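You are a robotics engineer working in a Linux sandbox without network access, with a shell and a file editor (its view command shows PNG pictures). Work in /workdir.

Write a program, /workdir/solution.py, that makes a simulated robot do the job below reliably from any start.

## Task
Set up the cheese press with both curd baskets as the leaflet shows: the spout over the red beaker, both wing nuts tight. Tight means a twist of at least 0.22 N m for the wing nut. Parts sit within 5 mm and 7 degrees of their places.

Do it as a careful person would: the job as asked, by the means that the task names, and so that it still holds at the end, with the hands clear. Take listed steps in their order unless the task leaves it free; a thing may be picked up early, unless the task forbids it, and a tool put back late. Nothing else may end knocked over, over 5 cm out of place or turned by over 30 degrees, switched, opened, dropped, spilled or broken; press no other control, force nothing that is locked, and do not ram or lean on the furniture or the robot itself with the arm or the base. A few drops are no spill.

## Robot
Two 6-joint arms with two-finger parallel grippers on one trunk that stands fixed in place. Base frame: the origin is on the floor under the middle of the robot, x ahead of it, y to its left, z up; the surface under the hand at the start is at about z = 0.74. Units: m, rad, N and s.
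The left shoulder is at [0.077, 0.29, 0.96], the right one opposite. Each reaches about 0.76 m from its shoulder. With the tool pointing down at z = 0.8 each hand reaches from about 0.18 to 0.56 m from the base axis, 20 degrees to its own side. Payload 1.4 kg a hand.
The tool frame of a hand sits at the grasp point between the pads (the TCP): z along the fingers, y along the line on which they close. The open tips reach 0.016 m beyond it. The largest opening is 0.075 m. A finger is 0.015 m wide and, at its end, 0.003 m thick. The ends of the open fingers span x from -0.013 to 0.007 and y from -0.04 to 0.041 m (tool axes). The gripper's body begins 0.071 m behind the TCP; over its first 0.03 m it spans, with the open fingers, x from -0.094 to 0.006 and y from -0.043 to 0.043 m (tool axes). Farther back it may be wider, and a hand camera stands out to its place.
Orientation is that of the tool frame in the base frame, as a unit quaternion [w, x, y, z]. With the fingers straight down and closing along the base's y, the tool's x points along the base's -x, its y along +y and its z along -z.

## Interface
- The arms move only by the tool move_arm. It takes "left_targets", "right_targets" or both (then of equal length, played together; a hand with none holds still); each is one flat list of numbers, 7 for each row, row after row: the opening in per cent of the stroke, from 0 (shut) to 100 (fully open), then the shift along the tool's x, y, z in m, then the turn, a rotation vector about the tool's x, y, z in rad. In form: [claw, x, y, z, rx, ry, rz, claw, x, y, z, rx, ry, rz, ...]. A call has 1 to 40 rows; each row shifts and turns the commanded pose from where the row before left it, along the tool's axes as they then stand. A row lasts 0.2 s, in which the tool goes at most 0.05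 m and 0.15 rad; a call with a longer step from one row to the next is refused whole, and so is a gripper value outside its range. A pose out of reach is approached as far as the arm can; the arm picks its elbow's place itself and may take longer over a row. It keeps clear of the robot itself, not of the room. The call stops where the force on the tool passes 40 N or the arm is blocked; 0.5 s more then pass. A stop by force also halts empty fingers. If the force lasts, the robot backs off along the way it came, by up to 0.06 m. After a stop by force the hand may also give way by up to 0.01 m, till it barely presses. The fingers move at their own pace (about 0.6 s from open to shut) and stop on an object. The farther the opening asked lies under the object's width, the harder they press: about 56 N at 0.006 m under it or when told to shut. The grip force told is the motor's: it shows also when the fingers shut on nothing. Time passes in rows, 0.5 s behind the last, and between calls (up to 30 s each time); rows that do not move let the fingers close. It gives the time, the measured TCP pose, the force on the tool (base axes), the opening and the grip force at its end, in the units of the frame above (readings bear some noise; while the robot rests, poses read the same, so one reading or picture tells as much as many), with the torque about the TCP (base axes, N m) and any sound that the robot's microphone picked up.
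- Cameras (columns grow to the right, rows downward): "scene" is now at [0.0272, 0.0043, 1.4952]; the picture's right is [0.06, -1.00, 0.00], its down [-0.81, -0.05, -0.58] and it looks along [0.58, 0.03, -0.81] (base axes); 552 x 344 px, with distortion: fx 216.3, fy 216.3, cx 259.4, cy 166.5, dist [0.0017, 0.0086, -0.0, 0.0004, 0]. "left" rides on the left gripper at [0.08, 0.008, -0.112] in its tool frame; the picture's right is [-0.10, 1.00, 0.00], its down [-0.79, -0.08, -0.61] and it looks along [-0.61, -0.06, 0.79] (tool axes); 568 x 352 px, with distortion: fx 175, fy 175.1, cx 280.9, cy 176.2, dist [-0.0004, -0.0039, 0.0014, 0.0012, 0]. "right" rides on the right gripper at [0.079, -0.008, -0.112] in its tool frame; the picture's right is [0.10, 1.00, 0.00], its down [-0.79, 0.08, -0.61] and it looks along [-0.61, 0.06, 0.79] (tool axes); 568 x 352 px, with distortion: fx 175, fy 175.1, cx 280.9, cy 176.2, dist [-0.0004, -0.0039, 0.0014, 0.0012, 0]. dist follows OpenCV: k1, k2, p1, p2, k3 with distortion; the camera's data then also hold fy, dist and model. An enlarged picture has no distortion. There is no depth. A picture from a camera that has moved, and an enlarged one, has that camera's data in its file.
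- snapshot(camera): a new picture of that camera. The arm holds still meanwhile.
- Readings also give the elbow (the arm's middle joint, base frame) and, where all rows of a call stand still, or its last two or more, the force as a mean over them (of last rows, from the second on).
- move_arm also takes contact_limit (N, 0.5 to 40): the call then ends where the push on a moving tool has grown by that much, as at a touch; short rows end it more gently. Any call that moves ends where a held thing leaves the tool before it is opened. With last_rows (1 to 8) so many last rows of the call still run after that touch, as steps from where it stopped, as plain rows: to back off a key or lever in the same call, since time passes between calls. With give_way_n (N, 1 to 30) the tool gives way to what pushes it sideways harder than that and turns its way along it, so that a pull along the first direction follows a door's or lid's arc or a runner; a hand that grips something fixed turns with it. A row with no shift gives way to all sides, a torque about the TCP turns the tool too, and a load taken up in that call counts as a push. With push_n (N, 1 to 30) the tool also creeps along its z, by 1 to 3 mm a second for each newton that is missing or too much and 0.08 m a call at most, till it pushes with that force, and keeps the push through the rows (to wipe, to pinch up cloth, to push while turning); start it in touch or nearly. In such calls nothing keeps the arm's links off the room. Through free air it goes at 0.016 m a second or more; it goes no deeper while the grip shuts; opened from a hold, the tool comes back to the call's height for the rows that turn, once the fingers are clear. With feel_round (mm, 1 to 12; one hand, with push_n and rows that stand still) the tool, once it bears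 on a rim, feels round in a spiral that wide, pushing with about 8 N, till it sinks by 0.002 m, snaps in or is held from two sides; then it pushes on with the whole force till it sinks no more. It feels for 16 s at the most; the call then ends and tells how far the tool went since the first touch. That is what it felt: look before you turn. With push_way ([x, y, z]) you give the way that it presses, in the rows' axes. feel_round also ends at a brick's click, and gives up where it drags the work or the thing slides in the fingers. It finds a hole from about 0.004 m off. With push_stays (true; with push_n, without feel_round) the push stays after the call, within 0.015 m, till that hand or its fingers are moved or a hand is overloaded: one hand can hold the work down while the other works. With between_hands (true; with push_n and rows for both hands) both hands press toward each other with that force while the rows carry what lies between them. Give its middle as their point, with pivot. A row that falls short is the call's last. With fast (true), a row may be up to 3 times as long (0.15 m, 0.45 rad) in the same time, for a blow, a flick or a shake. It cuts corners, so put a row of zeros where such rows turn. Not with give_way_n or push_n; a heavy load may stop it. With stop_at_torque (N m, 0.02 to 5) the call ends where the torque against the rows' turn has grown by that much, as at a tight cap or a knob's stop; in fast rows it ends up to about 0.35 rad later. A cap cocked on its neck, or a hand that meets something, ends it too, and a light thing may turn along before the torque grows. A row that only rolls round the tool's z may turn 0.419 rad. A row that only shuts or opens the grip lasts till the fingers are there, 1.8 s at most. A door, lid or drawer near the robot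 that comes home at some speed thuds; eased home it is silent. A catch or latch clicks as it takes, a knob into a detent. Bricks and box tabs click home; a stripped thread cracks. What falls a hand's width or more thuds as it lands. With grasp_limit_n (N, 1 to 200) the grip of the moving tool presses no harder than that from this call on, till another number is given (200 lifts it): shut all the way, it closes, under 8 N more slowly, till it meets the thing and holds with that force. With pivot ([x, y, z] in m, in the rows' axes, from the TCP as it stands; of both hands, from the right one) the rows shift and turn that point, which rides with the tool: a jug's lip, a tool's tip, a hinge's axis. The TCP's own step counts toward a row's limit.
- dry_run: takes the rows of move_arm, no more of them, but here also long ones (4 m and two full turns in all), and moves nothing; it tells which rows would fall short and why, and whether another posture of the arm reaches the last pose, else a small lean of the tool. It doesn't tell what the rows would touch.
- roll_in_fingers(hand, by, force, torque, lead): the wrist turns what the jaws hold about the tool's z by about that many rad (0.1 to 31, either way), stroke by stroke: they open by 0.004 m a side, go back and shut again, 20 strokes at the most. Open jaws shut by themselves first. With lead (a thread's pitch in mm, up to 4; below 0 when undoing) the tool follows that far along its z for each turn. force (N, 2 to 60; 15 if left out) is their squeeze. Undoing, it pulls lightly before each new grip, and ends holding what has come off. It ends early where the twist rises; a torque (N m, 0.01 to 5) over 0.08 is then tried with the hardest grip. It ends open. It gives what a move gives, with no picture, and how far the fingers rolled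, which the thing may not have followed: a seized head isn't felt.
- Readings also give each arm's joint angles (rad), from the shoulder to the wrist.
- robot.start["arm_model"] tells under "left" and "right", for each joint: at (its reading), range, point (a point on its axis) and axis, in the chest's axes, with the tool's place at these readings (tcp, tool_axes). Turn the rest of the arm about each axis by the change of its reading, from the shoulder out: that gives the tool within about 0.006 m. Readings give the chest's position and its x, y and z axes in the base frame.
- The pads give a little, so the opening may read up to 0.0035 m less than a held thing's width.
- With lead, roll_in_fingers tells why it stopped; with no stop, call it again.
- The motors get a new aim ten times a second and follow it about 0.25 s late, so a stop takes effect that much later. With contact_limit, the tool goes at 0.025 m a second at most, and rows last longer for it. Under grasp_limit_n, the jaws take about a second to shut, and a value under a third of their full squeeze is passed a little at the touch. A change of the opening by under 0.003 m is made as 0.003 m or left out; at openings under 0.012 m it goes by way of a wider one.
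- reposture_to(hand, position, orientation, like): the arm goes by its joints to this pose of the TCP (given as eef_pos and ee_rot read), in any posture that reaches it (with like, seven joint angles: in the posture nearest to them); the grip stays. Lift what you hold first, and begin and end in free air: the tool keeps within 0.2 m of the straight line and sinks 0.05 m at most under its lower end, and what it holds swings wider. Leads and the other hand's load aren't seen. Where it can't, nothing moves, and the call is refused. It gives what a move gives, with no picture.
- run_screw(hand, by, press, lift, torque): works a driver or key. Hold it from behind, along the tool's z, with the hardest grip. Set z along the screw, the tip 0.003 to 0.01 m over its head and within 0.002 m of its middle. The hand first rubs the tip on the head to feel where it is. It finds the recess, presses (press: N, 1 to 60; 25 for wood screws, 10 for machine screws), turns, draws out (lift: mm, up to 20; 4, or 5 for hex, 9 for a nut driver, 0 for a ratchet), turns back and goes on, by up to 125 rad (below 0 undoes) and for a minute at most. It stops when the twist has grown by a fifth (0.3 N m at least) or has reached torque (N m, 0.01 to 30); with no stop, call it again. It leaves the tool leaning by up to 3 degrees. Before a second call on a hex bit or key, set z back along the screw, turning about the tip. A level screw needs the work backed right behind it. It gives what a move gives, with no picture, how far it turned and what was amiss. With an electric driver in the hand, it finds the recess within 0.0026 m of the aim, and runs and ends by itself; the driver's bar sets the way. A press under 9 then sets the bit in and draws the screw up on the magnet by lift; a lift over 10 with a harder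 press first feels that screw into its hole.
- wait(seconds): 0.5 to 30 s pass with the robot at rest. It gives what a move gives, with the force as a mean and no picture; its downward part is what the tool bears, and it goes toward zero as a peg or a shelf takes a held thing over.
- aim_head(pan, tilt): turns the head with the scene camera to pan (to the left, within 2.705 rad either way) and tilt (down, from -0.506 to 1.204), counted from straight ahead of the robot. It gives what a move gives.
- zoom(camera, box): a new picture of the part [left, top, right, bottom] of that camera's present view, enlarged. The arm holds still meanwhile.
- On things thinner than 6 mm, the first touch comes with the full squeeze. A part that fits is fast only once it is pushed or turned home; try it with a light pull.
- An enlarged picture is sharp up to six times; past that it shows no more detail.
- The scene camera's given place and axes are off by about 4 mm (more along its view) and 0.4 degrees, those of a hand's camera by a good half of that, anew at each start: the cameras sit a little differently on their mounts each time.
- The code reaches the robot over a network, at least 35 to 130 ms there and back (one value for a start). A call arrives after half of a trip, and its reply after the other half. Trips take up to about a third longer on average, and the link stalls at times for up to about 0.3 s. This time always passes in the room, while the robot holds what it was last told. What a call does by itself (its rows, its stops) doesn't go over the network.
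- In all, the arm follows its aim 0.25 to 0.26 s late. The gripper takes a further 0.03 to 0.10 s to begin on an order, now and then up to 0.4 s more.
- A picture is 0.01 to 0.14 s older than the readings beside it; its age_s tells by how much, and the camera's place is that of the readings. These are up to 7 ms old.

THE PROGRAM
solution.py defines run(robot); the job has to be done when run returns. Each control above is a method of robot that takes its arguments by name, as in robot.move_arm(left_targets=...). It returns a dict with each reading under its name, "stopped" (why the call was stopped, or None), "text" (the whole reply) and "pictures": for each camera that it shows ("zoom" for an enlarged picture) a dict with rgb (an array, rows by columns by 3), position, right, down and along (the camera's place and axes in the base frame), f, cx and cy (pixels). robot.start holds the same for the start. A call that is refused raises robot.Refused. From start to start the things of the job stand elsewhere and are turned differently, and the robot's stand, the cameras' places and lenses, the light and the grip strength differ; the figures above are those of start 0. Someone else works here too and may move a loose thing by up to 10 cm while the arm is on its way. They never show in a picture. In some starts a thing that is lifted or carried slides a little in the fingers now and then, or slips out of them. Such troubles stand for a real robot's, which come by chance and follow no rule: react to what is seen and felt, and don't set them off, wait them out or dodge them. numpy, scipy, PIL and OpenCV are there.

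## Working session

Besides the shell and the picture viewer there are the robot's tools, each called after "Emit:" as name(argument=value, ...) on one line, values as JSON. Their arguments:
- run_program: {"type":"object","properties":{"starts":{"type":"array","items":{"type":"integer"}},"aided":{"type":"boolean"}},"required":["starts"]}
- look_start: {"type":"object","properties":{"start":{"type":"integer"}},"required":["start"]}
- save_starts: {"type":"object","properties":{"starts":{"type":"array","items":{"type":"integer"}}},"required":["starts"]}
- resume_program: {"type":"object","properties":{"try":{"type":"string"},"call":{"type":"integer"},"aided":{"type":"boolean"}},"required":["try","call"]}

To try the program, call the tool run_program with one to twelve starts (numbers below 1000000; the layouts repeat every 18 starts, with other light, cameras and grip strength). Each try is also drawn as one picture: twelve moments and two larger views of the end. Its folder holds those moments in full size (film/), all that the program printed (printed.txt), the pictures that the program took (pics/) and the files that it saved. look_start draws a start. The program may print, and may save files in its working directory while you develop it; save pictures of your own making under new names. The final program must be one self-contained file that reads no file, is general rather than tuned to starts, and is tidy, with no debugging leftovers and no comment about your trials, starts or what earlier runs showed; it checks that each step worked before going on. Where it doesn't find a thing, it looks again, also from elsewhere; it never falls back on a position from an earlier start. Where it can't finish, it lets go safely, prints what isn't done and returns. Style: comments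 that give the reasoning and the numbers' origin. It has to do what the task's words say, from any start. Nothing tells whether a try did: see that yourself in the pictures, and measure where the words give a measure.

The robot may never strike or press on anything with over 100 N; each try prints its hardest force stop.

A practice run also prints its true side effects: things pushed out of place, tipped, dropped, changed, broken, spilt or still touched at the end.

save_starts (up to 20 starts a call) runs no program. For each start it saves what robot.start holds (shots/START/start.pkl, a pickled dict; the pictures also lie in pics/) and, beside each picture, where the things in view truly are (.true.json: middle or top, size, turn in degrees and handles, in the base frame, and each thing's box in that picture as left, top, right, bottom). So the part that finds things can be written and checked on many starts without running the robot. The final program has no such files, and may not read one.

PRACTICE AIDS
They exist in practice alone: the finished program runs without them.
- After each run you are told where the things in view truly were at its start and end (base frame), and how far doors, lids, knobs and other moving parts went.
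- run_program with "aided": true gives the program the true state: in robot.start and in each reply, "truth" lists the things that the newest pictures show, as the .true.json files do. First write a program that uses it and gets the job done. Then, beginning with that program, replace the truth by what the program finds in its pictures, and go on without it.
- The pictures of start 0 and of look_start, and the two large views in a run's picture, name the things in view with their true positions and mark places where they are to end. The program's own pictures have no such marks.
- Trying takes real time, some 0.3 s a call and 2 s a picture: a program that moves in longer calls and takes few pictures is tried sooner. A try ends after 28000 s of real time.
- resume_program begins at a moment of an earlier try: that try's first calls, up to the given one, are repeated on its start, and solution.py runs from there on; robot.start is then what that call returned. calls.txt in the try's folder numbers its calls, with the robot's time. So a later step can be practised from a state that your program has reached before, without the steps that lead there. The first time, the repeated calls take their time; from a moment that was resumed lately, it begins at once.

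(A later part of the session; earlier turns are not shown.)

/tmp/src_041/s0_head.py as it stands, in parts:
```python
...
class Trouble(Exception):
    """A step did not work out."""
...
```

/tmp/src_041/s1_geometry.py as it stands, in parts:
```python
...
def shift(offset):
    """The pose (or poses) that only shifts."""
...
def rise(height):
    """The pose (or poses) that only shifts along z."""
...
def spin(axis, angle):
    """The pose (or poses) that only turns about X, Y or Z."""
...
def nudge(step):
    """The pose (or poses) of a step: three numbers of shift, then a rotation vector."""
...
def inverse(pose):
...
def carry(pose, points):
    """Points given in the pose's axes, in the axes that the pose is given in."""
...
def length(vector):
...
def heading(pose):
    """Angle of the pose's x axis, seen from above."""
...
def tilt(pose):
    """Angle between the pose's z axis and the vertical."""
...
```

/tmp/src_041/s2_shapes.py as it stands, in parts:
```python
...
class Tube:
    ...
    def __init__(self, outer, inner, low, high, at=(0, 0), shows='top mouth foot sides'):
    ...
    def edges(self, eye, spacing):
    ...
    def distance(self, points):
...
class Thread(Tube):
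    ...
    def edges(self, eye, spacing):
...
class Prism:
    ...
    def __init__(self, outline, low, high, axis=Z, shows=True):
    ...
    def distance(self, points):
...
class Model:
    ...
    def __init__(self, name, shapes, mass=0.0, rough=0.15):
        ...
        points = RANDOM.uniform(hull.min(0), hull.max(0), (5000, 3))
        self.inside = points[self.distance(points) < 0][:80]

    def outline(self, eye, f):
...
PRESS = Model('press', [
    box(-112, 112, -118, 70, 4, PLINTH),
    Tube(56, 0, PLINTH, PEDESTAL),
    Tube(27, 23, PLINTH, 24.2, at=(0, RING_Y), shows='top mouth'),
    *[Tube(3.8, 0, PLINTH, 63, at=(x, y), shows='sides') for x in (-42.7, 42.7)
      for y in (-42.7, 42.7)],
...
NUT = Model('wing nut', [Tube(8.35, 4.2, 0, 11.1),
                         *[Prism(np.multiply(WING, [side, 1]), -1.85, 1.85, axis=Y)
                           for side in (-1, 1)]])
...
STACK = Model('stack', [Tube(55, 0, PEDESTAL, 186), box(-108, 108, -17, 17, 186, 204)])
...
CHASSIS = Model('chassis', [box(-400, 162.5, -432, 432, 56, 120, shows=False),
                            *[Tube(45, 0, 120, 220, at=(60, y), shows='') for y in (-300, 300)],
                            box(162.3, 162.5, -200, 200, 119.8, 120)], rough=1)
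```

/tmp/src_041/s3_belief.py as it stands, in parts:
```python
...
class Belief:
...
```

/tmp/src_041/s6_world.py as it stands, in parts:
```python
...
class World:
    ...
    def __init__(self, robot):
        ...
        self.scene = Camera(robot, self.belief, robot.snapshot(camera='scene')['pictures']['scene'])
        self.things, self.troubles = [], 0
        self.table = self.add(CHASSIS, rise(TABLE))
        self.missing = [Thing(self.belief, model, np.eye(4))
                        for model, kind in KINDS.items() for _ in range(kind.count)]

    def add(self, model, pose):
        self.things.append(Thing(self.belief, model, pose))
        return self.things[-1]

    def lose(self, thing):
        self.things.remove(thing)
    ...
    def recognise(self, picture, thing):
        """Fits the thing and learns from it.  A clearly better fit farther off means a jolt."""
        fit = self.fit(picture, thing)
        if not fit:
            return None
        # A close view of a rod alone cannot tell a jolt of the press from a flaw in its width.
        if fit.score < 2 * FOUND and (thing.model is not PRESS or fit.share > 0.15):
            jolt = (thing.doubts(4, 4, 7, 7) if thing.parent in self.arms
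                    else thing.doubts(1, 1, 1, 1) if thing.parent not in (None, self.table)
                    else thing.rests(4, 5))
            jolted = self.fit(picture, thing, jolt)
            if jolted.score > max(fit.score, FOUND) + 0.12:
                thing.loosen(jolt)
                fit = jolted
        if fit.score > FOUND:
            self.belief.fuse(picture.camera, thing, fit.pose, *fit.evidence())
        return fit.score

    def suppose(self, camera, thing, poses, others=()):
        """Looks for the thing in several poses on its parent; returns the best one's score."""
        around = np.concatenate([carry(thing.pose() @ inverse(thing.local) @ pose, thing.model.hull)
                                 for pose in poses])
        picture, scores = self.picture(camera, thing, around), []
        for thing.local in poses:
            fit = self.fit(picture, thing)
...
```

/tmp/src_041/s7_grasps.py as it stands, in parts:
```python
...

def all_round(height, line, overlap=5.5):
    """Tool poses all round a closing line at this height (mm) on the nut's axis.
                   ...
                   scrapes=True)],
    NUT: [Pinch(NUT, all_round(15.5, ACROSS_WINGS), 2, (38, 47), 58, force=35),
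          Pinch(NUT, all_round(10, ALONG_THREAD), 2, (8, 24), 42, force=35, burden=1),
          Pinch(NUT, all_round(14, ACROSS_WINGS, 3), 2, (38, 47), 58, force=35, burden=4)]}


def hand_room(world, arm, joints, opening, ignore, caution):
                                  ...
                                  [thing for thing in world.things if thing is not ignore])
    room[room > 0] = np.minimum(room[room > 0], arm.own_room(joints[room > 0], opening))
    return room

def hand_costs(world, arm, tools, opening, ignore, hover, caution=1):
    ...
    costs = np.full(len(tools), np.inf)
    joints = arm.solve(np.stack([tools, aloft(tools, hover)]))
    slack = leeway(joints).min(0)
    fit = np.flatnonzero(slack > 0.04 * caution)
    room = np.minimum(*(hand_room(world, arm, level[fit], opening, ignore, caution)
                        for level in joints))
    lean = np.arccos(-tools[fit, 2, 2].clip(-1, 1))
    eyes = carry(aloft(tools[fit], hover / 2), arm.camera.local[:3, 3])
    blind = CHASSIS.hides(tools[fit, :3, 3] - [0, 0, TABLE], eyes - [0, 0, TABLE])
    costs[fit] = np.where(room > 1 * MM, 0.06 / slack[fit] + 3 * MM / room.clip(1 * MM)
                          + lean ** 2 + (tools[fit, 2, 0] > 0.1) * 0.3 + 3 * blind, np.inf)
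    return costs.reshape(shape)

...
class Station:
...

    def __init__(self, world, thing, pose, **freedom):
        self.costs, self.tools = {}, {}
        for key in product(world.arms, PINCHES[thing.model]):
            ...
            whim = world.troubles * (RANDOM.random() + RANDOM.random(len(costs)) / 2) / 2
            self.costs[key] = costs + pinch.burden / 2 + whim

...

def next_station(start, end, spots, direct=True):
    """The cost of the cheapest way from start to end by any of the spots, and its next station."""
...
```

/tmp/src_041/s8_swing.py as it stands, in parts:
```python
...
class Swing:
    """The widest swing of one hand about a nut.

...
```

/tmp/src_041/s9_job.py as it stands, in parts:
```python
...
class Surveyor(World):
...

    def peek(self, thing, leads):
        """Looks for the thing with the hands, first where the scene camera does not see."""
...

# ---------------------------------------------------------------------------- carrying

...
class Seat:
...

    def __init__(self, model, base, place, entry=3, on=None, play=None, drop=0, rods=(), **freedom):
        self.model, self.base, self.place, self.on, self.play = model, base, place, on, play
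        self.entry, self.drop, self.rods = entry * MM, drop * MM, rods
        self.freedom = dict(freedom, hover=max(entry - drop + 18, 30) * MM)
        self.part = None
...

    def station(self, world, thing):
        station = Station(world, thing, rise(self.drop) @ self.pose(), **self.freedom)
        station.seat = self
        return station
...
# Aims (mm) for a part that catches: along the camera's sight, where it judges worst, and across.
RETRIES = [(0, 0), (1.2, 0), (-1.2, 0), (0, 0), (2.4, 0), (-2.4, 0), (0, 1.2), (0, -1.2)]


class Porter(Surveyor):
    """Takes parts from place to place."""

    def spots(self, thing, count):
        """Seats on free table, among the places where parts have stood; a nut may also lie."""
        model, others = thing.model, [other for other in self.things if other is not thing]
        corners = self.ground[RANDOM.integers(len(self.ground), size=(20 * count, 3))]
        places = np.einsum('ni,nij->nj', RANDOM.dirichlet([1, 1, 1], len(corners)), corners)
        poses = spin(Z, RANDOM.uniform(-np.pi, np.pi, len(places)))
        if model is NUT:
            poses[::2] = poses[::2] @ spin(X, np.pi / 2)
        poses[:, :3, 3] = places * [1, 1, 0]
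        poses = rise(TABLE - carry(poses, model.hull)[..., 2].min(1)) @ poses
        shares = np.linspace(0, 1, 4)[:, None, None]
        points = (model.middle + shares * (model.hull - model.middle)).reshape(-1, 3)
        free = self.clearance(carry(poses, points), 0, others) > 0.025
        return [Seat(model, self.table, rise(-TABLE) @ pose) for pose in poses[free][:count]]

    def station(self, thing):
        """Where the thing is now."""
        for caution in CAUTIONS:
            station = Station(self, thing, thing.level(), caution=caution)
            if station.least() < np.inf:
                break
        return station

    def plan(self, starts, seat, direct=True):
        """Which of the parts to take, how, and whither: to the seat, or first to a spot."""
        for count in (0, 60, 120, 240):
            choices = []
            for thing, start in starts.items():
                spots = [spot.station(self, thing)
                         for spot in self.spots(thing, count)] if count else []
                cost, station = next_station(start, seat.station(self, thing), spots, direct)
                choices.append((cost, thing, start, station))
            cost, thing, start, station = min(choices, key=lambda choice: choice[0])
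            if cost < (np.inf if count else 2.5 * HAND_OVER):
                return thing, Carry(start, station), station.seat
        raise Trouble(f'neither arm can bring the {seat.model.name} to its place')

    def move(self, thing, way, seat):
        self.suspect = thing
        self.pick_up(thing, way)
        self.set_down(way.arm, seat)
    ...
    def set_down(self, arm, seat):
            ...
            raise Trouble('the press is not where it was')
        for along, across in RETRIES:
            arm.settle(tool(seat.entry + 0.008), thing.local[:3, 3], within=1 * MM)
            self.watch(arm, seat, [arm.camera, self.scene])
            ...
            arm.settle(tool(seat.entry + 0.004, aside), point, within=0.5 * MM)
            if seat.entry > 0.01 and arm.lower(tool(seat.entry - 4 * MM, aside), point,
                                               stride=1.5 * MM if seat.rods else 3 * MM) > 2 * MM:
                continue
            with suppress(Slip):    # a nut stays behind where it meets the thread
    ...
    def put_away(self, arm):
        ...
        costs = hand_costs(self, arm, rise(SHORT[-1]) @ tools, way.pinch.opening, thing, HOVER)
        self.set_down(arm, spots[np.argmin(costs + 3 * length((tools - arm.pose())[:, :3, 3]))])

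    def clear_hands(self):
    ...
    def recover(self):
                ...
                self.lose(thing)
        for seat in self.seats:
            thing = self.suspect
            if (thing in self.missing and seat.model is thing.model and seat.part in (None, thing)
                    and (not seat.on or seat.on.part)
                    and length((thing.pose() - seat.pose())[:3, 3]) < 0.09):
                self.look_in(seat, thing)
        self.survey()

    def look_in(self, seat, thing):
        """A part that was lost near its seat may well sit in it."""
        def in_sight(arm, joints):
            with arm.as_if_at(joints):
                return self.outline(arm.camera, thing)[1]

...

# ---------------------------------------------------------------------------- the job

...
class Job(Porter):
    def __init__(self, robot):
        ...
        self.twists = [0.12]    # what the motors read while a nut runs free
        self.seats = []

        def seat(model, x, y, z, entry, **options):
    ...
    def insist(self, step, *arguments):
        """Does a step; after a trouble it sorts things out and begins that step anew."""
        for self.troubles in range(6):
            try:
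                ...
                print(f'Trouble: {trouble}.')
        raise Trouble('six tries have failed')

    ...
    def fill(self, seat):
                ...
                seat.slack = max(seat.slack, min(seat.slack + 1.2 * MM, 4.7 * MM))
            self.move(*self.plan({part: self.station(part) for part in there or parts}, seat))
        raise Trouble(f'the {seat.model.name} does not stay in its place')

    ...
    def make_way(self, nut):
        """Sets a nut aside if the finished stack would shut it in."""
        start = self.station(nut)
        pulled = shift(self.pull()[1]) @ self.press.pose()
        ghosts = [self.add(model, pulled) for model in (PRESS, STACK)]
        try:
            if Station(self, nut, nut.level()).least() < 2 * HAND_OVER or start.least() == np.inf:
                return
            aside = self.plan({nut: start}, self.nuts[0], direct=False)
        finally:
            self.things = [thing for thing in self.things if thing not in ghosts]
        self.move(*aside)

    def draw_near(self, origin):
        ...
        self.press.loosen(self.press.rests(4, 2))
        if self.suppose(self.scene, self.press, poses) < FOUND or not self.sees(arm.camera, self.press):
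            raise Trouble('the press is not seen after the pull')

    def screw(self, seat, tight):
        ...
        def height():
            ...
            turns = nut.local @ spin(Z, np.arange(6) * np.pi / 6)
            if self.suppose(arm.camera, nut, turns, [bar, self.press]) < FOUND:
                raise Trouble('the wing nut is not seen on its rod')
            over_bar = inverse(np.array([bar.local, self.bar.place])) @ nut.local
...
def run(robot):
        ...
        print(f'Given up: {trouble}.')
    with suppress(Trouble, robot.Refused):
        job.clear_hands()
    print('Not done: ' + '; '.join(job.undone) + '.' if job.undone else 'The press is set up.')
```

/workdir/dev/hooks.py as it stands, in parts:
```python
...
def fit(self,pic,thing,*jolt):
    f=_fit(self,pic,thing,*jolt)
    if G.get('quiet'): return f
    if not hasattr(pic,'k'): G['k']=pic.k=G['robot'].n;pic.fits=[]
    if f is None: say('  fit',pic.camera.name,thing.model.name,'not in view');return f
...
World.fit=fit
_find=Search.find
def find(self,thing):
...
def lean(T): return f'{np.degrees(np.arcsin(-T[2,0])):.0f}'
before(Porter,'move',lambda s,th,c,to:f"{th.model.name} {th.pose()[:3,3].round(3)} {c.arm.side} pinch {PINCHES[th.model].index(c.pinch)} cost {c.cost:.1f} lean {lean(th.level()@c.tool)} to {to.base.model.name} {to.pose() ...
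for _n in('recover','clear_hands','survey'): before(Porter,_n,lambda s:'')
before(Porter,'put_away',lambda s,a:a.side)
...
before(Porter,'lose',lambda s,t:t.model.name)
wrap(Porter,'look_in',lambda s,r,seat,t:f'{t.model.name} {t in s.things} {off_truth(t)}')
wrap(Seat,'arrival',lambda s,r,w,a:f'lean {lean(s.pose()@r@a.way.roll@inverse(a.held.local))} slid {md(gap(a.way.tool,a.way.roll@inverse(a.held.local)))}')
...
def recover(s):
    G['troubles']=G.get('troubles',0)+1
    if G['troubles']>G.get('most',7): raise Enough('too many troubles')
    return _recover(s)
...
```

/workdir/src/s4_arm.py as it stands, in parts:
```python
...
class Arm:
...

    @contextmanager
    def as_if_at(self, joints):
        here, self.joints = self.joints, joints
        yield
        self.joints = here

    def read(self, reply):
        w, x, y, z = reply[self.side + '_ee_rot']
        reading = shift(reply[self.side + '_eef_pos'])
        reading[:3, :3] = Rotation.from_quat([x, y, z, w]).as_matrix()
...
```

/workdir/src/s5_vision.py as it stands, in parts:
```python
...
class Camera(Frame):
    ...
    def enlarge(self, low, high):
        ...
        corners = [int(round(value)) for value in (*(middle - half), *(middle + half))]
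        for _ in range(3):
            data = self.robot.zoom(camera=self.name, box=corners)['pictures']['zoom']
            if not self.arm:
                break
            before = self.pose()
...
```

```bash
cd /workdir/dev; cat > t46.py <<'E'
from t29 import *
G['quiet']=True
job=load('/workdir/runs/041_start64/cp0110.pkl');a=job.arms[0];n=job.all(NUT)[1]
late=load('/workdir/runs/041_start64/cp0653.pkl');b=late.arms[0]
print(a.joints, 'dq',np.degrees(a.offset).round(2),np.degrees(b.offset).round(2),'play',np.degrees(a.play).round(2),'sag',mm(a.sag),mm(b.sag),'cam',md(gap(a.camera.mount,a.camera.local)),md(gap(a.camera.mount,b.camera.local)))
with b.as_if_at(a.joints): print('late vs now',md(gap(a.camera.pose(),b.camera.pose())))
print('sigma',mm(np.sqrt(job.belief.doubt(job.press,a.camera).diagonal())))
for k in (121,122,123,124,125,127):
    f=f'/workdir/runs/041_start64/pics/{k}_zoom.json';d=json.load(open(f));im=cv2.imread(f[:-4]+'png')[...,::-1].copy()
    print(k,d['position'],d['along'],round(d['f']),round(d['cx']),round(d['cy']),'read',(a.reading@a.camera.mount)[:3,3].round(4),(a.reading@a.camera.mount)[:3,2].round(3))
    pic=Picture(a.camera,im,d['f'],(d['cx'],d['cy']))
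    for th in job.things[1:]:
        f=_f=job.fit(pic,th,th.rests(10,3))
        if f and f.score>.4: print('   ',th.model.name,len(f.points),round(f.score,2),mm((a.camera.pose()@f.pose-th.pose())[:3,3]),'dist',f.distance.round(2))
E
python t46.py 2>&1 | cut -c1-260
```

```text
[ 0.4171  0.6078  0.1103 -0.1903  0.262  -0.1948] dq [ 1.15  0.8  -0.32  4.14 -2.34  1.53] [ 1.03  0.18 -0.12  4.05 -2.36  1.66] play [-0.   -0.   -0.01 -0.07  0.03  0.03] sag [ 1.6  2.4  2.1 -2.1 -1.1] [ 3.5  8.3  5.  -5.  -2.3] cam [-0.2  0.3  1.8] [ 0.1 -0.
late vs now [-1.9  1.1 -2.4] [-0.1  0.   0. ]
sigma [1.2 2.2 1.  4.6 3.7 3.7]
121 [0.2529, 0.4344, 1.0192] [0.0769, 0.0722, -0.9944] 317 556 348 read [0.2539 0.4346 1.0188] [ 0.076  0.072 -0.995]
    press 145 0.67 [-11.1   1.5  -0.3] dist 0.25
    basket 142 0.8 [-8.7  2.3 -0.4] dist 0.23
    wing nut 52 0.64 [-0.5 -0.4  0. ] dist 0.26
122 [0.2529, 0.4345, 1.0191] [0.0767, 0.0719, -0.9945] 322 557 6 read [0.2539 0.4346 1.0188] [ 0.076  0.072 -0.995]
    press 198 0.75 [-11.4  -0.3  -2.7] dist 0.25
    basket 80 0.66 [-11.8   2.4  -2.6] dist 0.23
    basket 61 0.66 [-8.7  2.7  0.1] dist 0.23
    follower 32 0.73 [-7.1  1.9 -0.1] dist 0.27
    beaker 47 0.58 [-13.4   4.2  -2.1] dist 0.25
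123 [0.2529, 0.4345, 1.0191] [0.0765, 0.0718, -0.9945] 318 3 348 read [0.2539 0.4346 1.0188] [ 0.076  0.072 -0.995]
124 [0.2529, 0.4345, 1.0191] [0.0765, 0.0718, -0.9945] 324 1 5 read [0.2539 0.4346 1.0188] [ 0.076  0.072 -0.995]
    follower 47 0.73 [-6.9  1.7 -0.3] dist 0.27
125 [0.2528, 0.4345, 1.019] [0.0761, 0.0716, -0.9945] 628 1069 482 read [0.2539 0.4346 1.0188] [ 0.076  0.072 -0.995]
    press 92 0.87 [-10.6   1.2   0.2] dist 0.25
    basket 21 0.9 [-8.1  2.9  0.1] dist 0.23
    wing nut 74 0.78 [0.2 0.6 0.5] dist 0.26
127 [0.2528, 0.4345, 1.019] [0.076, 0.0716, -0.9945] 649 1085 75 read [0.2539 0.4346 1.0188] [ 0.076  0.072 -0.995]
    press 397 0.67 [-10.9   0.   -2.3] dist 0.25
    basket 33 0.8 [-8.1  3.2  0. ] dist 0.23
```

```bash
cd /workdir; cat > tools/innov.py <<'E'
import re,glob,sys,numpy as np
R=[]
for f in sorted(glob.glob('/workdir/runs/0[34]*/log.txt')):
    if int(f.split('/')[3][:3])<35: continue
    q=None;mv=None
    for l in open(f):
        if '>> move' in l: mv=True
        m=re.search(r'travel (\w+) to \[.*?\] q \[(.*?)\]',l)
        if m: q=np.array(m[2].split(),float) if mv else None;side=m[1];mv=None;continue
        m=re.search(r'  fit (left|right) (.*?) n=(\d+) sc=([\d.]+) d=\[(.*?)\] \[(.*?)\] chi=([\d.]+)',l)
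        if m and q is not None and m[1]==side:
            if float(m[4])>.5: R.append((q[1]+q[2]+q[3],q[4],q[5],float(m[7]),*np.array(m[5].split(),float),*np.array(m[6].split(),float),f.split('/')[3],m[2],l[:6]))
            q=None
A=np.array([r[:10] for r in R],float)
for lo,hi in((-1.3,-.6),(-.6,-.3),(-.3,-.1),(-.1,.1),(.1,.3),(.3,.5),(.5,1.2)):
    s=(A[:,0]>=lo)&(A[:,0]<hi)
    if s.any(): print(lo,hi,s.sum(),'chi med/90',np.percentile(A[s,3],[50,90]).round(1),'|d| med/90',np.percentile(np.linalg.norm(A[s,4:7],axis=1),[50,90]).round(1),'rot',np.percentile(np.linalg.norm(A[s,7:9],axis=1),[50,90]).round(2))
for r in sorted(R,key=lambda r:-r[3])[:14]: print(np.round(r[:10],2).tolist(),r[10:])
E
python tools/innov.py | cut -c1-200
```

```text
-1.3 -0.6 16 chi med/90 [2.2 2.7] |d| med/90 [2.4 3.2] rot [0.34 0.54]
-0.6 -0.3 51 chi med/90 [2.9 4.9] |d| med/90 [2.8 4.3] rot [0.45 0.67]
-0.3 -0.1 68 chi med/90 [3.2 5. ] |d| med/90 [3.3 4.9] rot [0.45 0.81]
-0.1 0.1 46 chi med/90 [2.8 4.2] |d| med/90 [2.5 4.2] rot [0.5  0.82]
0.1 0.3 11 chi med/90 [2.7 3. ] |d| med/90 [2.8 3.3] rot [0.6 0.8]
0.3 0.5 5 chi med/90 [3.2 3.5] |d| med/90 [3.6 3.9] rot [0.57 1.67]
[-0.14, -0.18, -0.91, 6.2, -2.3, 3.7, 2.7, 0.6, 0.6, 0.2] ('035_start0', 'follower', '[ 314 ')
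[-0.35, -0.01, 0.04, 6.1, -0.6, 4.6, 0.2, 0.9, 0.6, 0.1] ('035_start6', 'follower', '[ 961 ')
[-0.16, -0.16, -0.73, 5.8, -1.6, 4.8, 1.5, 0.9, 0.2, 0.1] ('041_start54', 'follower', '[ 651 ')
[-0.24, 0.13, 0.48, 5.8, 0.2, 1.2, -5.0, 0.0, 0.5, 0.0] ('041_start64', 'follower', '[ 431 ')
[-0.23, -0.01, 0.22, 5.7, 2.0, 4.4, -2.7, 0.4, 0.0, 0.2] ('041_start54', 'basket', '[ 758 ')
[-0.24, -0.05, -0.55, 5.7, 2.3, 2.9, 5.3, -0.8, -0.3, 0.6] ('041_start64', 'tray', '[ 159 ')
[-0.85, -0.34, -0.31, 5.6, 0.8, 0.4, 6.1, -0.3, -0.6, 1.0] ('035_start13', 'wing nut', '[ 982 ')
[-0.27, -0.02, -0.24, 5.6, -1.4, 1.8, 3.7, 0.7, 0.0, 0.1] ('036_start51', 'follower', '[ 229 ')
[-0.36, -0.1, -0.21, 5.5, -3.1, -4.6, 1.9, -0.5, -0.3, -0.4] ('035_start6', 'tray', '[ 866 ')
[-0.36, -0.1, -0.22, 5.5, -1.5, -5.6, 2.6, -0.5, -0.5, -0.5] ('041_start60', 'tray', '[ 453 ')
[-0.23, -0.34, -0.93, 5.3, 4.4, -3.2, 4.1, -0.9, 0.5, -0.0] ('035_start0', 'tray', '[ 176 ')
[-0.09, 0.04, 1.19, 5.3, -2.0, 1.2, -4.7, -0.2, 0.6, 0.0] ('041_start64', 'basket', '[ 209 ')
[-0.04, -0.03, 0.86, 5.2, -1.1, 4.9, -1.7, 0.5, 0.4, 0.3] ('035_start0', 'basket', '[ 221 ')
[-0.07, 0.04, -1.67, 5.2, -2.7, -2.1, 3.5, -0.6, 0.6, -0.2] ('041_start66', 'tray', '[ 154 ')
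```

```bash
cd /workdir; grep -h "JOLT" runs/04[01]*/log.txt runs/03[5-9]*/log.txt | sed 's/.*JOLT //' | awk '{k=$1=="scene"?"scene":"hand"; n=$2; if($3!~/^n=/){n=n$3;v=$4}else v=$3; sub("n=","",v); a[k" "n]=a[k" "n]" "v} END{for(k in a) print k":"a[k]}' | cut -c1-220; python tools/ins.py washer 041 | tail -5 | cut -c1-200; cat dev/t17.py | head -50; cat dev/truth.py | head -40
```

```text
scene follower: 146
scene partsboard: 283 272
hand washer: 71
hand bar: 240 98 212 249 297 148
hand wingnut: 292 201 181 188 207 160 187 235 299 218 217 101 106 200 218 232 189 181
hand beaker: 272
hand dripplate: 465 497
scene dripplate: 18
scene wingnut: 97 18 25 62 25 26
scene basket: 266 102 153
scene press: 272 453
hand follower: 41 44
scene washer: 46 46 27 18 22 28
hand tray: 486 464 273 285 465 151 273 360
scene bar: 213 209 204 239 200 239 176 20 111 184 181 167 56 35 203 200 193 181 184 180 211 232 204 209 223 86 89 87 195 228 146 125 131 126
hand press: 337
scene beaker: 39 61 22 23 43 19 24 20
scene tray: 214 208 152
041_start67  767 right pinch 0 lean 60 |4.4 |4.8 |-0.5 |0.3 ON [ 0.4 -0.3  7.4] elev -2 tilt 9.9
041_start68  480 left pinch 0 lean 19 |-1.4 |0.1 ON [-0.8  0.4  6.8] elev 39 tilt 0.6
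041_start68  530 left pinch 0 lean 19 |-0.6 |0.3 ON [-0.6 -0.   6.9] elev 38 tilt 0.8
041_start70  532 right pinch 0 lean 30 |-0.6 |-1.1 ON [-0.5 -0.1  5.8] elev 28 tilt 1.4
041_start70  588 right pinch 0 lean 50 |-3.5 |-0.9 ON [ 0.5 -0.1  6.1] elev 8 tilt 0.7
from data import *
import os,time,sys,resource
RUNS=['035_start%d'%i for i in(0,3,4,6,10,11,13,14,17)]+['031_start%d'%i for i in(2,7,8)]+['030_start1']+PATHS
_t=Search.trial
def trial(s,th,pic,pose):
    r=_t(s,th,pic,pose)
    if r[3]: s.trials.append((r[0],r[1],s.camera.pose()@r[3].pose,th.model))
    return r
Search.trial=trial
for k in sys.argv[1:]:
    p=RUNS[int(k)];r,w=load(p) if p.endswith('pkl') else load_run(p);t0=time.time();s=Search(w,w.scene,3);out=[];name=p.split('start')[1].split('/')[0]
    for th in list(w.missing)[:int(os.environ.get('N',99))]:
        s.trials=[];m=th.model;t1=time.time();left=s.find(th);T=[true_pose(t)[1] for t in r.d['truth'] if NAMES[t['name']] is m];err=''
        def wrong(P):
            if not T: return ''
            g=min([gap(x,P) for x in T],key=lambda g:length(g[:3]));a=0 if m.round else wrapped(length(g[3:]),np.pi if m in(BAR,NUT) else 2*np.pi)
            return f'E{length(g[:3])*1e3:.0f}/{a/DEG:.0f}' if length(g[:3])>(.04 if m is LEAFLET else .02) or abs(a)>.12 else ''
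        own=[t for t in s.trials if t[3] is m];good=[t for t in own if not wrong(t[2])];bad=[t for t in own if wrong(t[2])];riv=[t for t in s.trials if t[3] is not m]
        def f(ts):
            if not ts: return '-'
            t=max(ts,key=lambda t:t[0]);return f'{t[0]*100:.0f}'+'p'*bool(t[1])
        out.append(m.name[:3]+f(good)+'/'+f(bad)+(str([round(t[0]*100) for t in riv]) if riv else '')+('!MISS%d'%len(left) if th in w.missing else wrong(th.pose()))+(f'({time.time()-t1:.0f}s)' if time.time()-t1>4 else ''))
    print(name,' '.join(out),'%.0fs'%(time.time()-t0),resource.getrusage(0).ru_maxrss//1024,flush=True)
    cv2.imwrite(f'/tmp/tint{name}.png',PALETTE[s.tints[1]]//(2-s.table[...,None]))
from lib import *
import json,glob,pickle
NAMES={'press base':PRESS,'whey beaker':BEAKER,'spouted tray':TRAY,'drip plate':PLATE,'curd basket':BASKET,'wooden follower':FOLLOWER,'press bar':BAR,'steel washer':WASHER,'wing nut':NUT,'parts board':BOARD,'leaflet':LEAFLET}
def true_pose(t):
    m=NAMES[t['name']];R=spin(Z,t['yaw']*DEG)
    if m is NUT and t['tilt']>45: R=R@spin(X,np.pi/2)
    mid=m.middle.copy()
    if m is LEAFLET: R=R@spin(Z,np.pi)
    T=shift(t['centre'])@R@shift(-mid)
    if abs(T[2,3]-TABLE)<.0015: T[2,3]=TABLE
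    return m,T
def layout(i):
    T={}
    for f in sorted(glob.glob(f'/workdir/shots/{i%18}/pics/*.true.json')):
        for t in json.load(open(f))['things']: T[(t['name'],tuple(t['centre']))]=t
    return list(T.values())
class Fake:
    Refused=ValueError
    def __init__(s,i): s.start=pickle.load(open(f'/workdir/shots/{i}/start.pkl','rb'))
    def aim_head(s,**k): pass
    def snapshot(s,camera): return s.start
```

```bash
cd /workdir; cat > /tmp/e1.py <<'E'
import sys;sys.path.insert(0,'/workdir/tools')
from sub import *
sub('s2_shapes.py',
("""        self.inside = points[self.distance(points) < 0][:80]
""","""        self.solid = points[self.distance(points) < 0][:400]
        self.inside = self.solid[:80]
"""))
sub('s6_world.py',
("""        # A close view of a rod alone cannot tell a jolt of the press from a flaw in its width.
        if fit.score < 2 * FOUND and (thing.model is not PRESS or fit.share > 0.15):
            jolt = (thing.doubts(4, 4, 7, 7) if thing.parent in self.arms
                    else thing.doubts(1, 1, 1, 1) if thing.parent not in (None, self.table)
                    else thing.rests(4, 5))
""","""        # A few points match anywhere, and a rod alone cannot tell a jolt from a flaw in its width.
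        telling = fit.share > 0.15 if thing.model is PRESS else len(fit.points) > 40
        if fit.score < 2 * FOUND and telling:
            jolt = (thing.doubts(4, 4, 7, 7) if thing.parent in self.arms
                    else thing.doubts(1, 1, 1, 1) if thing.parent not in (None, self.table)
                    else thing.rests(4, 5) if thing.model is PRESS else thing.doubts(4, 2, 3, 5))
"""),
("""    def add(self, model, pose):
        self.things.append(Thing(self.belief, model, pose))
        return self.things[-1]

""","""    @contextmanager
    def imagining(self, ghosts):
        things, self.things = self.things, [*self.things, *ghosts]
        try:
            yield
        finally:
            self.things = things

"""),
("""        self.things, self.troubles = [], 0
        self.table = self.add(CHASSIS, rise(TABLE))
""","""        self.table = Thing(self.belief, CHASSIS, rise(TABLE))
        self.things, self.troubles = [self.table], 0
"""),
("""            fit = self.fit(picture, thing)
            scores.append(fit.score if fit else 0)
        thing.local = poses[np.argmax(scores)]
        return [self.recognise(picture, part) or 0 for part in (thing, *others)][0]
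""","""            fit = self.fit(picture, thing)
            possible = fit and fit.share > share and not self.overlaps(thing, camera.pose() @ fit.pose)
            scores.append(fit.score if possible else 0)
        if max(scores) <= least:
            thing.local = first
            return False
        thing.local = poses[np.argmax(scores)]
        for part in (thing, *others):
            self.recognise(picture, part)
        return True

    def overlaps(self, thing, pose):
        \"\"\"Whether a good part of the thing would be inside others: then their edges were fitted.\"\"\"
        others = [other for other in self.things if other is not thing]
        points = carry(pose, thing.model.inside)[:, None]
        return np.mean(self.clearance(points, 0, others) < 0) > 0.25
"""),
("""    def suppose(self, camera, thing, poses, others=()):
        \"\"\"Looks for the thing in several poses on its parent; returns the best one's score.\"\"\"
""","""    def suppose(self, camera, thing, poses, others=(), least=FOUND, share=0):
        \"\"\"Looks for the thing in several poses on its parent, and then for the others.

        It is found if it has the least score where this share of its edges is in view.
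        \"\"\"
"""),
("""        picture, scores = self.picture(camera, thing, around), []
""","""        picture, first, scores = self.picture(camera, thing, around), thing.local, []
"""),
)
sub('s7_grasps.py',
("""    room[room > 0] = np.minimum(room[room > 0], arm.own_room(joints[room > 0], opening))
""","""    # The robot checks the commanded pose, which leads the tool by some millimetres.
    own = arm.own_room(joints[room > 0], opening) - (3 + 6 * caution) * MM
    room[room > 0] = np.minimum(room[room > 0], own)
"""),
("""    joints = arm.solve(np.stack([tools, aloft(tools, hover)]))
    slack = leeway(joints).min(0)
    fit = np.flatnonzero(slack > 0.04 * caution)
    room = np.minimum(*(hand_room(world, arm, level[fit], opening, ignore, caution)
                        for level in joints))
""","""    joints = arm.solve(np.stack([aloft(tools, height) for height in sorted({0, hover / 2, hover})]))
    slack, room = leeway(joints).min(0), np.full(len(tools), FAR)
    fit = np.flatnonzero(slack > 0.04 * caution)
    for level in joints:
        room[fit] = np.minimum(room[fit], hand_room(world, arm, level[fit], opening, ignore, caution))
        fit = fit[room[fit] > 1 * MM]
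"""),
("""    costs[fit] = np.where(room > 1 * MM, 0.06 / slack[fit] + 3 * MM / room.clip(1 * MM)
                          + lean ** 2 + (tools[fit, 2, 0] > 0.1) * 0.3 + 3 * blind, np.inf)
""","""    costs[fit] = (0.06 / slack[fit] + 3 * MM / room[fit] + lean ** 2
                  + 0.3 * (tools[fit, 2, 0] > 0.1) + 3 * blind)
"""),
("""    NUT: [Pinch(NUT, all_round(15.5, ACROSS_WINGS), 2, (38, 47), 58, force=35),
          Pinch(NUT, all_round(10, ALONG_THREAD), 2, (8, 24), 42, force=35, burden=1),
          Pinch(NUT, all_round(14, ACROSS_WINGS, 3), 2, (38, 47), 58, force=35, burden=4)]}
""","""    NUT: [Pinch(NUT, all_round(15.5, ACROSS_WINGS, 10), 2, (38, 47), 58, force=35),
          Pinch(NUT, all_round(15.5, ACROSS_WINGS, 5.5), 2, (38, 47), 58, force=35, burden=1),
          Pinch(NUT, all_round(14, ACROSS_WINGS, 3), 2, (38, 47), 58, force=35, burden=4),
          Pinch(NUT, all_round(10, ALONG_THREAD, 5.5), 2, (8, 24), 42, force=35, burden=2)]}
"""),
("def all_round(height, line, overlap=5.5):","def all_round(height, line, overlap):"),
("""    def __init__(self, world, thing, pose, **freedom):
        self.costs""","""    def __init__(self, world, thing, pose, burden=0, **freedom):
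        self.costs"""),
("costs + pinch.burden / 2 + whim","costs + (pinch.burden + burden) / 2 + whim"),
)
sub('s8_swing.py',('"""The widest swing of one hand about a nut.','"""One hand\'s swing about a nut.'))

cut('s9_job.py',"    def peek(self, thing, leads):","# ---------------------------------------------------------------------------- carrying",'''    def in_sight(self, arm, joints, points, distance):
        """How well the hand's camera would see each point: 1 if from near by and above."""
        with arm.as_if_at(joints):
            eye, pixels = arm.camera.pose()[:3, 3], arm.camera.pixels(points)
            seen = np.all((pixels > 30) & (pixels < arm.camera.size - 30), 1)
            seen[seen] = ~self.hidden(points[seen], eye, arms=[arm])
        away = length(eye - points)
        return seen * np.minimum(1, distance / away) * np.sqrt(abs(eye[2] - points[:, 2]) / away)

    def visit(self, points, distance, weights=1):
        """Takes a hand to where it sees the points best, by their weights; returns its camera."""
        def worth(view):
            # The calibration has few views with the tool leaning toward the shoulder.
            inward = view[1][1:4].sum() > 0.3
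            return weights @ self.in_sight(*view, points, distance) * (1 - 0.3 * inward)

        weights = weights * np.ones(len(points))
        targets = RANDOM.choice(points, 600, p=weights / weights.sum())
        views = [(arm, joints) for arm in self.arms
                 for joints in self.viewpoints(arm, targets, distance, 0.03, (-0.7, 1))]
        if not views:
            raise Trouble('neither hand gets a view')
        arm, joints = max(views, key=worth)
        self.park(self.other(arm))
        self.travel(arm, joints)
        return arm.camera

    def seek(self, thing, parent, poses, *doubts):
        """Looks with a hand for a missing thing near each of these poses; True if it is found."""
        points = np.concatenate(carry(poses, thing.model.hull))
        points = points[::len(points) // 500 + 1]
        camera = self.visit(points, 0.17 + length(points - points.mean(0)).max())
        if parent:
            self.look(camera, [parent])
        thing.put(parent, poses[0], np.zeros((6, 6)))
        thing.loosen(thing.doubts(*doubts))
        # More than the usual score is asked for, as the parts have like edges.
        if self.suppose(camera, thing, thing.local @ inverse(poses[0]) @ poses,
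                        least=FOUND + 0.15, share=0.2):
            self.regain(thing)
        return thing in self.things

    def make_sure(self, thing):
        """A second look at a thing that a hand has found, from nearer by."""
        if thing in self.things:
            self.lose(thing)
            self.seek(thing, None, thing.pose()[None], 6, 3, 3, 6)
        return thing in self.things

    def peek(self, thing, leads):
        """Looks for the thing with the hands, first where the scene camera does not see."""
        grid = np.stack(np.meshgrid(np.arange(0.13, 0.75, 0.025), np.arange(-0.6, 0.75, 0.025),
                                    TABLE + 5 * MM), -1).reshape(-1, 3)
        grid = grid[self.clearance(grid[:, None], 0, self.things[1:]) > 0.01]
        chances = 0.02 + self.hidden(grid, self.scene.pose()[:3, 3])
        for _ in range(10):
            weights = chances * (1 + 10 * sum(length(grid - lead) < 0.09 for lead in leads))
            camera = self.visit(grid, 0.3, weights)
            chances *= 1 - 0.9 * (self.in_sight(camera.arm, camera.arm.joints, grid, 0.3) > 0.6)
            missed = list(self.missing)
            leads = leads + self.search(camera, 2)[1][:1]
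            for found in missed:
                self.make_sure(found)
            if thing in self.things:
                return
        raise Trouble(f'a {thing.model.name} is not found')

    def landings(self, thing):
        """Poses in which a part may rest on others, if it fell from where it was last.

        At each place it takes the tilt that brings its middle lowest.
        """
        model, last, cell = thing.model, thing.pose(), 4 * MM
        across, levels = np.arange(-50, 51) * cell, TABLE + np.arange(0, 0.21, 3 * MM)
        floor = last[:3, 3] * [1, 1, 0] + np.stack(np.meshgrid(across, across, 0, indexing='ij'), -1)
        tops = np.max([level * (self.clearance(floor + [0, 0, level], 0, self.things[1:]) < cell / 2)
                       for level in levels], 0).clip(TABLE)
        tilts = np.array([(0, 0, 0, a, b, 0) for a, b in product(range(-28, 29, 4), repeat=2)]) * DEG
        turns = nudge(tilts) @ spin(Z, heading(last))
        points, poses = carry(turns, np.concatenate([model.solid, model.hull])), []
        for place in np.array(list(product(range(-4, 5), repeat=2))) * 0.018:
            if length(place) < 0.075:
                i, j = np.moveaxis(np.rint((points[..., :2] + place) / cell).astype(int) + 50, -1, 0)
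                heights = (tops[i, j] - points[..., 2]).max(1)
                best = np.argmin(heights + turns[:, 2, :3] @ model.middle)
                poses.append(shift([*last[:2, 3] + place, heights[best]]) @ turns[best])
        return np.array(poses)

    def trace(self, thing):
        """Looks round where a large part was last, as it may lie askew or on another."""
        poses = self.landings(thing)
        for _ in range(2):
            if self.seek(thing, None, poses, 8, 4, 5, 15) and self.make_sure(thing):
                return True
        return False

    def survey(self, fallen=None):
        while self.missing:
            for arm in self.arms:
                self.park(arm)
            thing, leads = self.search(self.scene, 3)
            if thing and not (thing is fallen and not KINDS[thing.model].small and self.trace(thing)):
                self.peek(thing, leads)


''')
sub('s9_job.py',
("""    def station(self, world, thing):
        station = Station(world, thing, rise(self.drop) @ self.pose(), **self.freedom)
""","""    def station(self, world, thing, caution):
        station = Station(world, thing, rise(self.drop) @ self.pose(), self.burden,
                          caution=caution, **self.freedom)
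"""),
("""    def __init__(self, model, base, place, entry=3, on=None, play=None, drop=0, rods=(), **freedom):
""","""    def __init__(self, model, base, place, entry=3, on=None, play=None, drop=0, rods=(), burden=0,
                 **freedom):
"""),
("        self.entry, self.drop, self.rods = entry * MM, drop * MM, rods\n","        self.entry, self.drop, self.rods, self.burden = entry * MM, drop * MM, rods, burden\n"),
("""RETRIES = [(0, 0), (1.2, 0), (-1.2, 0), (0, 0), (2.4, 0), (-2.4, 0), (0, 1.2), (0, -1.2)]
""","""RETRIES = [(0, 0), (1.2, 0), (-1.2, 0), (0, 0), (2.4, 0), (-2.4, 0), (0, 1.2), (0, -1.2)]
# In the hand's pictures, a washer or a nut that is on its rod seems 0.6 mm nearer than the rod.
ROD_RETRIES = [(-0.6 - along, across) for along, across in RETRIES]
"""),
("        for along, across in RETRIES:\n","        for along, across in ROD_RETRIES if len(seat.rods) == 1 else RETRIES:\n"),
("""            if seat.entry > 0.01 and arm.lower(tool(seat.entry - 4 * MM, aside), point,
                                               stride=1.5 * MM if seat.rods else 3 * MM) > 2 * MM:
""","""            if seat.entry > 0.01 and arm.lower(tool(seat.entry - 5 * MM, aside), point,
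                                               stride=1.5 * MM if seat.rods else 3 * MM) > 1 * MM:
"""),
)
cut('s9_job.py',"    def spots(self, thing, count):","    def move(self, thing, way, seat):",'''    def spots(self, thing, count):
        """Seats on free table, between the thing and the places where parts have stood.

        A nut is let go up to 25 degrees off upright, as it rights itself from 45.  It may also
        lie, but then it rolls onto one wing, which makes for a poor hold.
        """
        model, others = thing.model, [other for other in self.things if other is not thing]
        corners = self.ground[RANDOM.integers(len(self.ground), size=(20 * count, 4))]
        corners[:, 0] = here = thing.pose()[:3, 3]
        places = np.einsum('ni,nij->nj', RANDOM.dirichlet([2, 1, 1, 1], len(corners)), corners)
        poses = spin(Z, RANDOM.uniform(-np.pi, np.pi, len(places)))
        if model is NUT:
            poses[::3] = poses[::3] @ spin(X, np.pi / 2)
        poses[:, :3, 3] = places * [1, 1, 0]
        poses = rise(TABLE - carry(poses, model.hull)[..., 2].min(1)) @ poses
        shares = np.linspace(0, 1, 4)[:, None, None]
        points = (model.middle + shares * (model.hull - model.middle)).reshape(-1, 3)
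        free = self.clearance(carry(poses, points), 0, others) > 0.025
        return [Seat(model, self.table, rise(-TABLE) @ pose,
                     burden=5 * length(pose[:3, 3] - here) + 4 * tilt(pose),
                     tips=(0, -13, 13, -25, 25) if model is NUT and tilt(pose) < 1 else (0,))
                for pose in poses[free][:count]]

    def station(self, thing, caution=1):
        """Where the thing is now, with no more than this caution."""
        for caution in CAUTIONS[CAUTIONS.index(caution):]:
            station = Station(self, thing, thing.level(), caution=caution)
            if station.least() < np.inf:
                break
        return station

    def plan(self, parts, seat, ghosts=()):
        """Which of the parts to take, how, and whither: to the seat, or first to a spot.

        With ghosts it goes to a spot, from which it can go on when they have become real.
        A nut that lies is first stood up, as that allows a deeper grasp at any lean.
        """
        for caution, count in zip((1, *CAUTIONS), (0, 40, 80, 120, 200)):
            choices = []
            for thing in parts:
                start = self.station(thing, caution)
                with self.imagining(ghosts):
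                    *spots, end = [place.station(self, thing, caution)
                                   for place in (*self.spots(thing, count), seat)]
                choices.append((*next_station(start, spots, end, not (ghosts or thing.lies())),
                                thing, start))
            cost, station, thing, start = min(choices, key=lambda choice: choice[0])
            if cost < (np.inf if count else 2.5 * HAND_OVER):
                return thing, Carry(start, station), station.seat
        self.suspect = thing    # it may not be quite where it is thought to be
        raise Trouble(f'neither arm can bring the {seat.model.name} to its place')

''')
sub('s7_grasps.py',("def next_station(start, end, spots, direct=True):","def next_station(start, spots, end, direct):"))
sub('s9_job.py',
("""        self.set_down(arm, spots[np.argmin(costs + 3 * length((tools - arm.pose())[:, :3, 3]))])
""","""        self.set_down(arm, spots[np.argmin(costs + [spot.burden for spot in spots])])
"""))
cut('s9_job.py',"        for seat in self.seats:\n            thing = self.suspect","# ---------------------------------------------------------------------------- the job",'''        thing = self.suspect
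        for seat in self.seats:     # a part that was lost near its seat may well sit in it
            if (thing in self.missing and seat.model is thing.model and seat.part in (None, thing)
                    and (not seat.on or seat.on.part)
                    and length((thing.pose() - seat.pose())[:3, 3]) < 0.09):
                last, turns = thing.pose(), np.arange(6 if thing.model is NUT else 1) * np.pi / 6
                if not self.seek(thing, self.press, seat.pose() @ spin(Z, turns), 2, 4, 4, 10):
                    thing.put(None, last, np.zeros((6, 6)))
        self.survey(thing)


''')
sub('s9_job.py',
("""        self.seats = []
""","""        self.ghosts = [Thing(self.belief, model, np.eye(4)) for model in (PRESS, STACK)]
        self.seats = []
"""),
("for self.troubles in range(6):","for self.troubles in range(10):"),("six tries","ten tries"),
("""            self.move(*self.plan({part: self.station(part) for part in there or parts}, seat))
""","""            # The part last handled goes first, as it may have fallen onto another.
            last = [part for part in parts if part is self.suspect]
            self.move(*self.plan(there or last or parts, seat))
"""),
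("""        start = self.station(nut)
        pulled = shift(self.pull()[1]) @ self.press.pose()
        ghosts = [self.add(model, pulled) for model in (PRESS, STACK)]
        try:
            if Station(self, nut, nut.level()).least() < 2 * HAND_OVER or start.least() == np.inf:
                return
            aside = self.plan({nut: start}, self.nuts[0], direct=False)
        finally:
            self.things = [thing for thing in self.things if thing not in ghosts]
        self.move(*aside)
""","""        for ghost in self.ghosts:
            ghost.local = shift(self.pull()[1]) @ self.press.pose()
        with self.imagining(self.ghosts):
            shut_in = Station(self, nut, nut.level()).least() > 2 * HAND_OVER
        if shut_in and self.station(nut).least() < np.inf:
            self.move(*self.plan([nut], self.nuts[0], self.ghosts))
"""),
("""        if self.suppose(self.scene, self.press, poses) < FOUND or not self.sees(arm.camera, self.press):
""","""        if not (self.suppose(self.scene, self.press, poses) and self.sees(arm.camera, self.press)):
"""),
("            if self.suppose(arm.camera, nut, turns, [bar, self.press]) < FOUND:\n","            if not self.suppose(arm.camera, nut, turns, [bar, self.press]):\n"),
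("""    with suppress(Trouble, robot.Refused):
        job.clear_hands()
""","""    for _ in range(3):
        with suppress(Trouble, robot.Refused):
            job.clear_hands()
"""),
)
sub('dev/hooks.py',
("for _n in('recover','clear_hands','survey'): before(Porter,_n,lambda s:'')","for _n in('recover','clear_hands','survey','trace'): before(Porter,_n,lambda s,*a:'')"),
("wrap(Porter,'look_in',lambda s,r,seat,t:f'{t.model.name} {t in s.things} {off_truth(t)}')","wrap(Porter,'seek',lambda s,r,t,p,poses,*a:f'{t.model.name} {len(poses)} poses {r} tilt {np.degrees(tilt(t.pose())):.0f} {off_truth(t)}')"),
("""    if G.get('quiet'): return f
""","""    if G.get('quiet') or G.get('many') and not(f and f.score>.5): return f
"""),
("_find=Search.find","""_suppose=World.suppose
def suppose(s,cam,th,poses,*a,**k):
    G['many']=len(poses)>3
    try: return _suppose(s,cam,th,poses,*a,**k)
    finally: G['many']=False
World.suppose=suppose
_find=Search.find"""),
("G.get('most',7)","G.get('most',14)"),
("""to {to.base.model.name} {to.pose()[:3,3].round(3)}")""","""tilt {np.degrees(tilt(th.pose())):.0f} roll {np.degrees(np.arcsin(th.pose()[2,0])):.0f} to {to.base.model.name} {to.pose()[:3,3].round(3)} tilt {np.degrees(tilt(to.pose())):.0f}")"""),
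)
E
python /tmp/e1.py && cat tools/both.sh && tools/both.sh dev/plan_test.py "0 1 2 3 4 5 6 7 8" "9 10 11 12 13 14 15 16 17" 2>&1 | cut -c1-250
```

```text
#!/bin/bash
# both.sh script "args A" "args B"
cd /workdir; export OMP_NUM_THREADS=1 OPENBLAS_NUM_THREADS=1
timeout 570 python $1 $2 > /tmp/a.txt 2>&1 &
timeout 570 python $1 $3 > /tmp/b.txt 2>&1
wait; cat /tmp/a.txt /tmp/b.txt
0 bea:r1/3.0/>50 win:r1/5.1/>-37+r0/1.5/>25 win:r1/4.9/>20+r1/4.6/>50+l0/1.7/>50 sw l110 sw l110 28s
1 was:r0/3.1/>45 win:r0/0.9/>-5+l0/1.6/>35 win:r1/3.5/>-37+r0/0.7/>20 sw l110 sw l110 22s
2 ASIDE:r3/9.2/>-20 win:r1/3.9/>-37+l0/1.4/>-15 win:r1/5.3/>10+r0/2.3/>-27+r0/0.9/>25 sw l110 sw l110 34s
3 bar:r0/0.9/>-0+l1/2.0/>35 was:l0/3.4/>50 win:r1/4.2/>-27+l0/1.4/>25 win:r1/4.9/>-0+l0/2.5/>-27+l0/0.8/>20 sw l110 sw l110 29s
4 bar:r0/1.0/>-0+l0/1.9/>35 win:l1/3.4/>47+l0/1.0/>30 win:l1/5.5/>-5+l0/2.5/>-27+l0/0.8/>20 sw l110 sw l110 34s
5 win:r1/3.5/>52+r0/1.6/>45 win:r1/4.2/>47+r0/1.6/>45 sw l110 sw r110 16s
6 bar:r0/0.9/>-0+r3/4.0/>50 was:r0/3.9/>60 win:r1/5.1/>10+l0/2.9/>-27+l0/1.3/>30 win:r1/5.1/>10+r1/3.6/>42+r0/1.2/>35 sw l110 sw r110 38s
7 PULL:r [-31. -17.   0.] grip [ 91.  -3. 107.] lean 60 q [ 0.3  0.5  0.4 -1.9  0.5  0.3] free 41 bar:r0/0.4/>10+r2/3.4/>-40 was:r0/3.4/>50 win:r1/3.6/>47+l0/1.2/>35 win:r1/5.8/>20+r1/6.1/>5+r0/3.0/>-27+r0/1.7/>45 sw l110 sw r110 26s
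8 bar:r0/0.7/>-0+l0/1.5/>30 win:l1/3.7/>52+l0/0.8/>25 win:l1/6.2/>-0+l0/2.5/>-27+l0/0.7/>20 sw l110 sw l110 32s
9 win:r1/4.1/>52+l0/1.2/>20 win:r1/4.7/>10+r0/2.4/>-27+r0/0.8/>25 sw l110 sw l110 27s
10 ASIDE:l1/10.4/>50 win:r1/3.5/>52+r0/1.3/>40 sw r110 sw l110 19s
11 bar:r2/3.2/>50 was:l0/3.8/>55 win:r1/3.5/>-37+l0/1.0/>30 win:l1/7.0/>25+r0/2.6/>-27+l0/1.0/>30 sw l110 sw l110 22s
12 bar:r0/1.4/>-0+l0/1.0/>20 win:r1/3.3/>47+r0/2.5/>60 win:r1/3.1/>-37+r0/1.3/>40 sw l110 sw l110 23s
13 PULL:l [-33.  12.   0.] grip [-92.  -1. 107.] lean 60 q [-0.8  0.3  0.7 -1.8  0.8  0.6] free 50 bar:r3/4.1/>50 was:r0/4.1/>60 win:r1/5.1/>-35+r0/2.4/>65 win:r1/6.2/>40+r1/5.1/>-0+r0/2.5/>-27+l0/1.1/>20 sw l110 sw l110 24s
14 bar:r3/4.1/>45 win:r1/6.2/>-15+l0/3.8/>-27+l0/0.8/>-5 win:r1/6.4/>-0+r1/3.9/>52+l0/0.9/>15 sw l110 sw l110 42s
15 bar:r0/1.1/>-0+l1/2.0/>35 win:r1/3.6/>-27+l0/1.0/>25 win:r1/5.2/>15+l0/2.4/>-27+l0/0.8/>20 sw l110 sw l110 30s
16 PULL:l [-32.  15.   0.] grip [-92.   0. 107.] lean 60 q [-1.   0.3  0.7 -1.7  0.8  0.7] free 50 was:r0/3.4/>50 win:r1/3.9/>52+l0/1.9/>50 win:r1/5.3/>25+r1/4.9/>50+r0/1.1/>35 sw l110 sw l110 25s
17 win:r1/3.5/>47+l0/0.8/>10 win:r3/7.2/>-25+r1/3.6/>52+r0/1.1/>30 sw l110 sw l110 29s
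```

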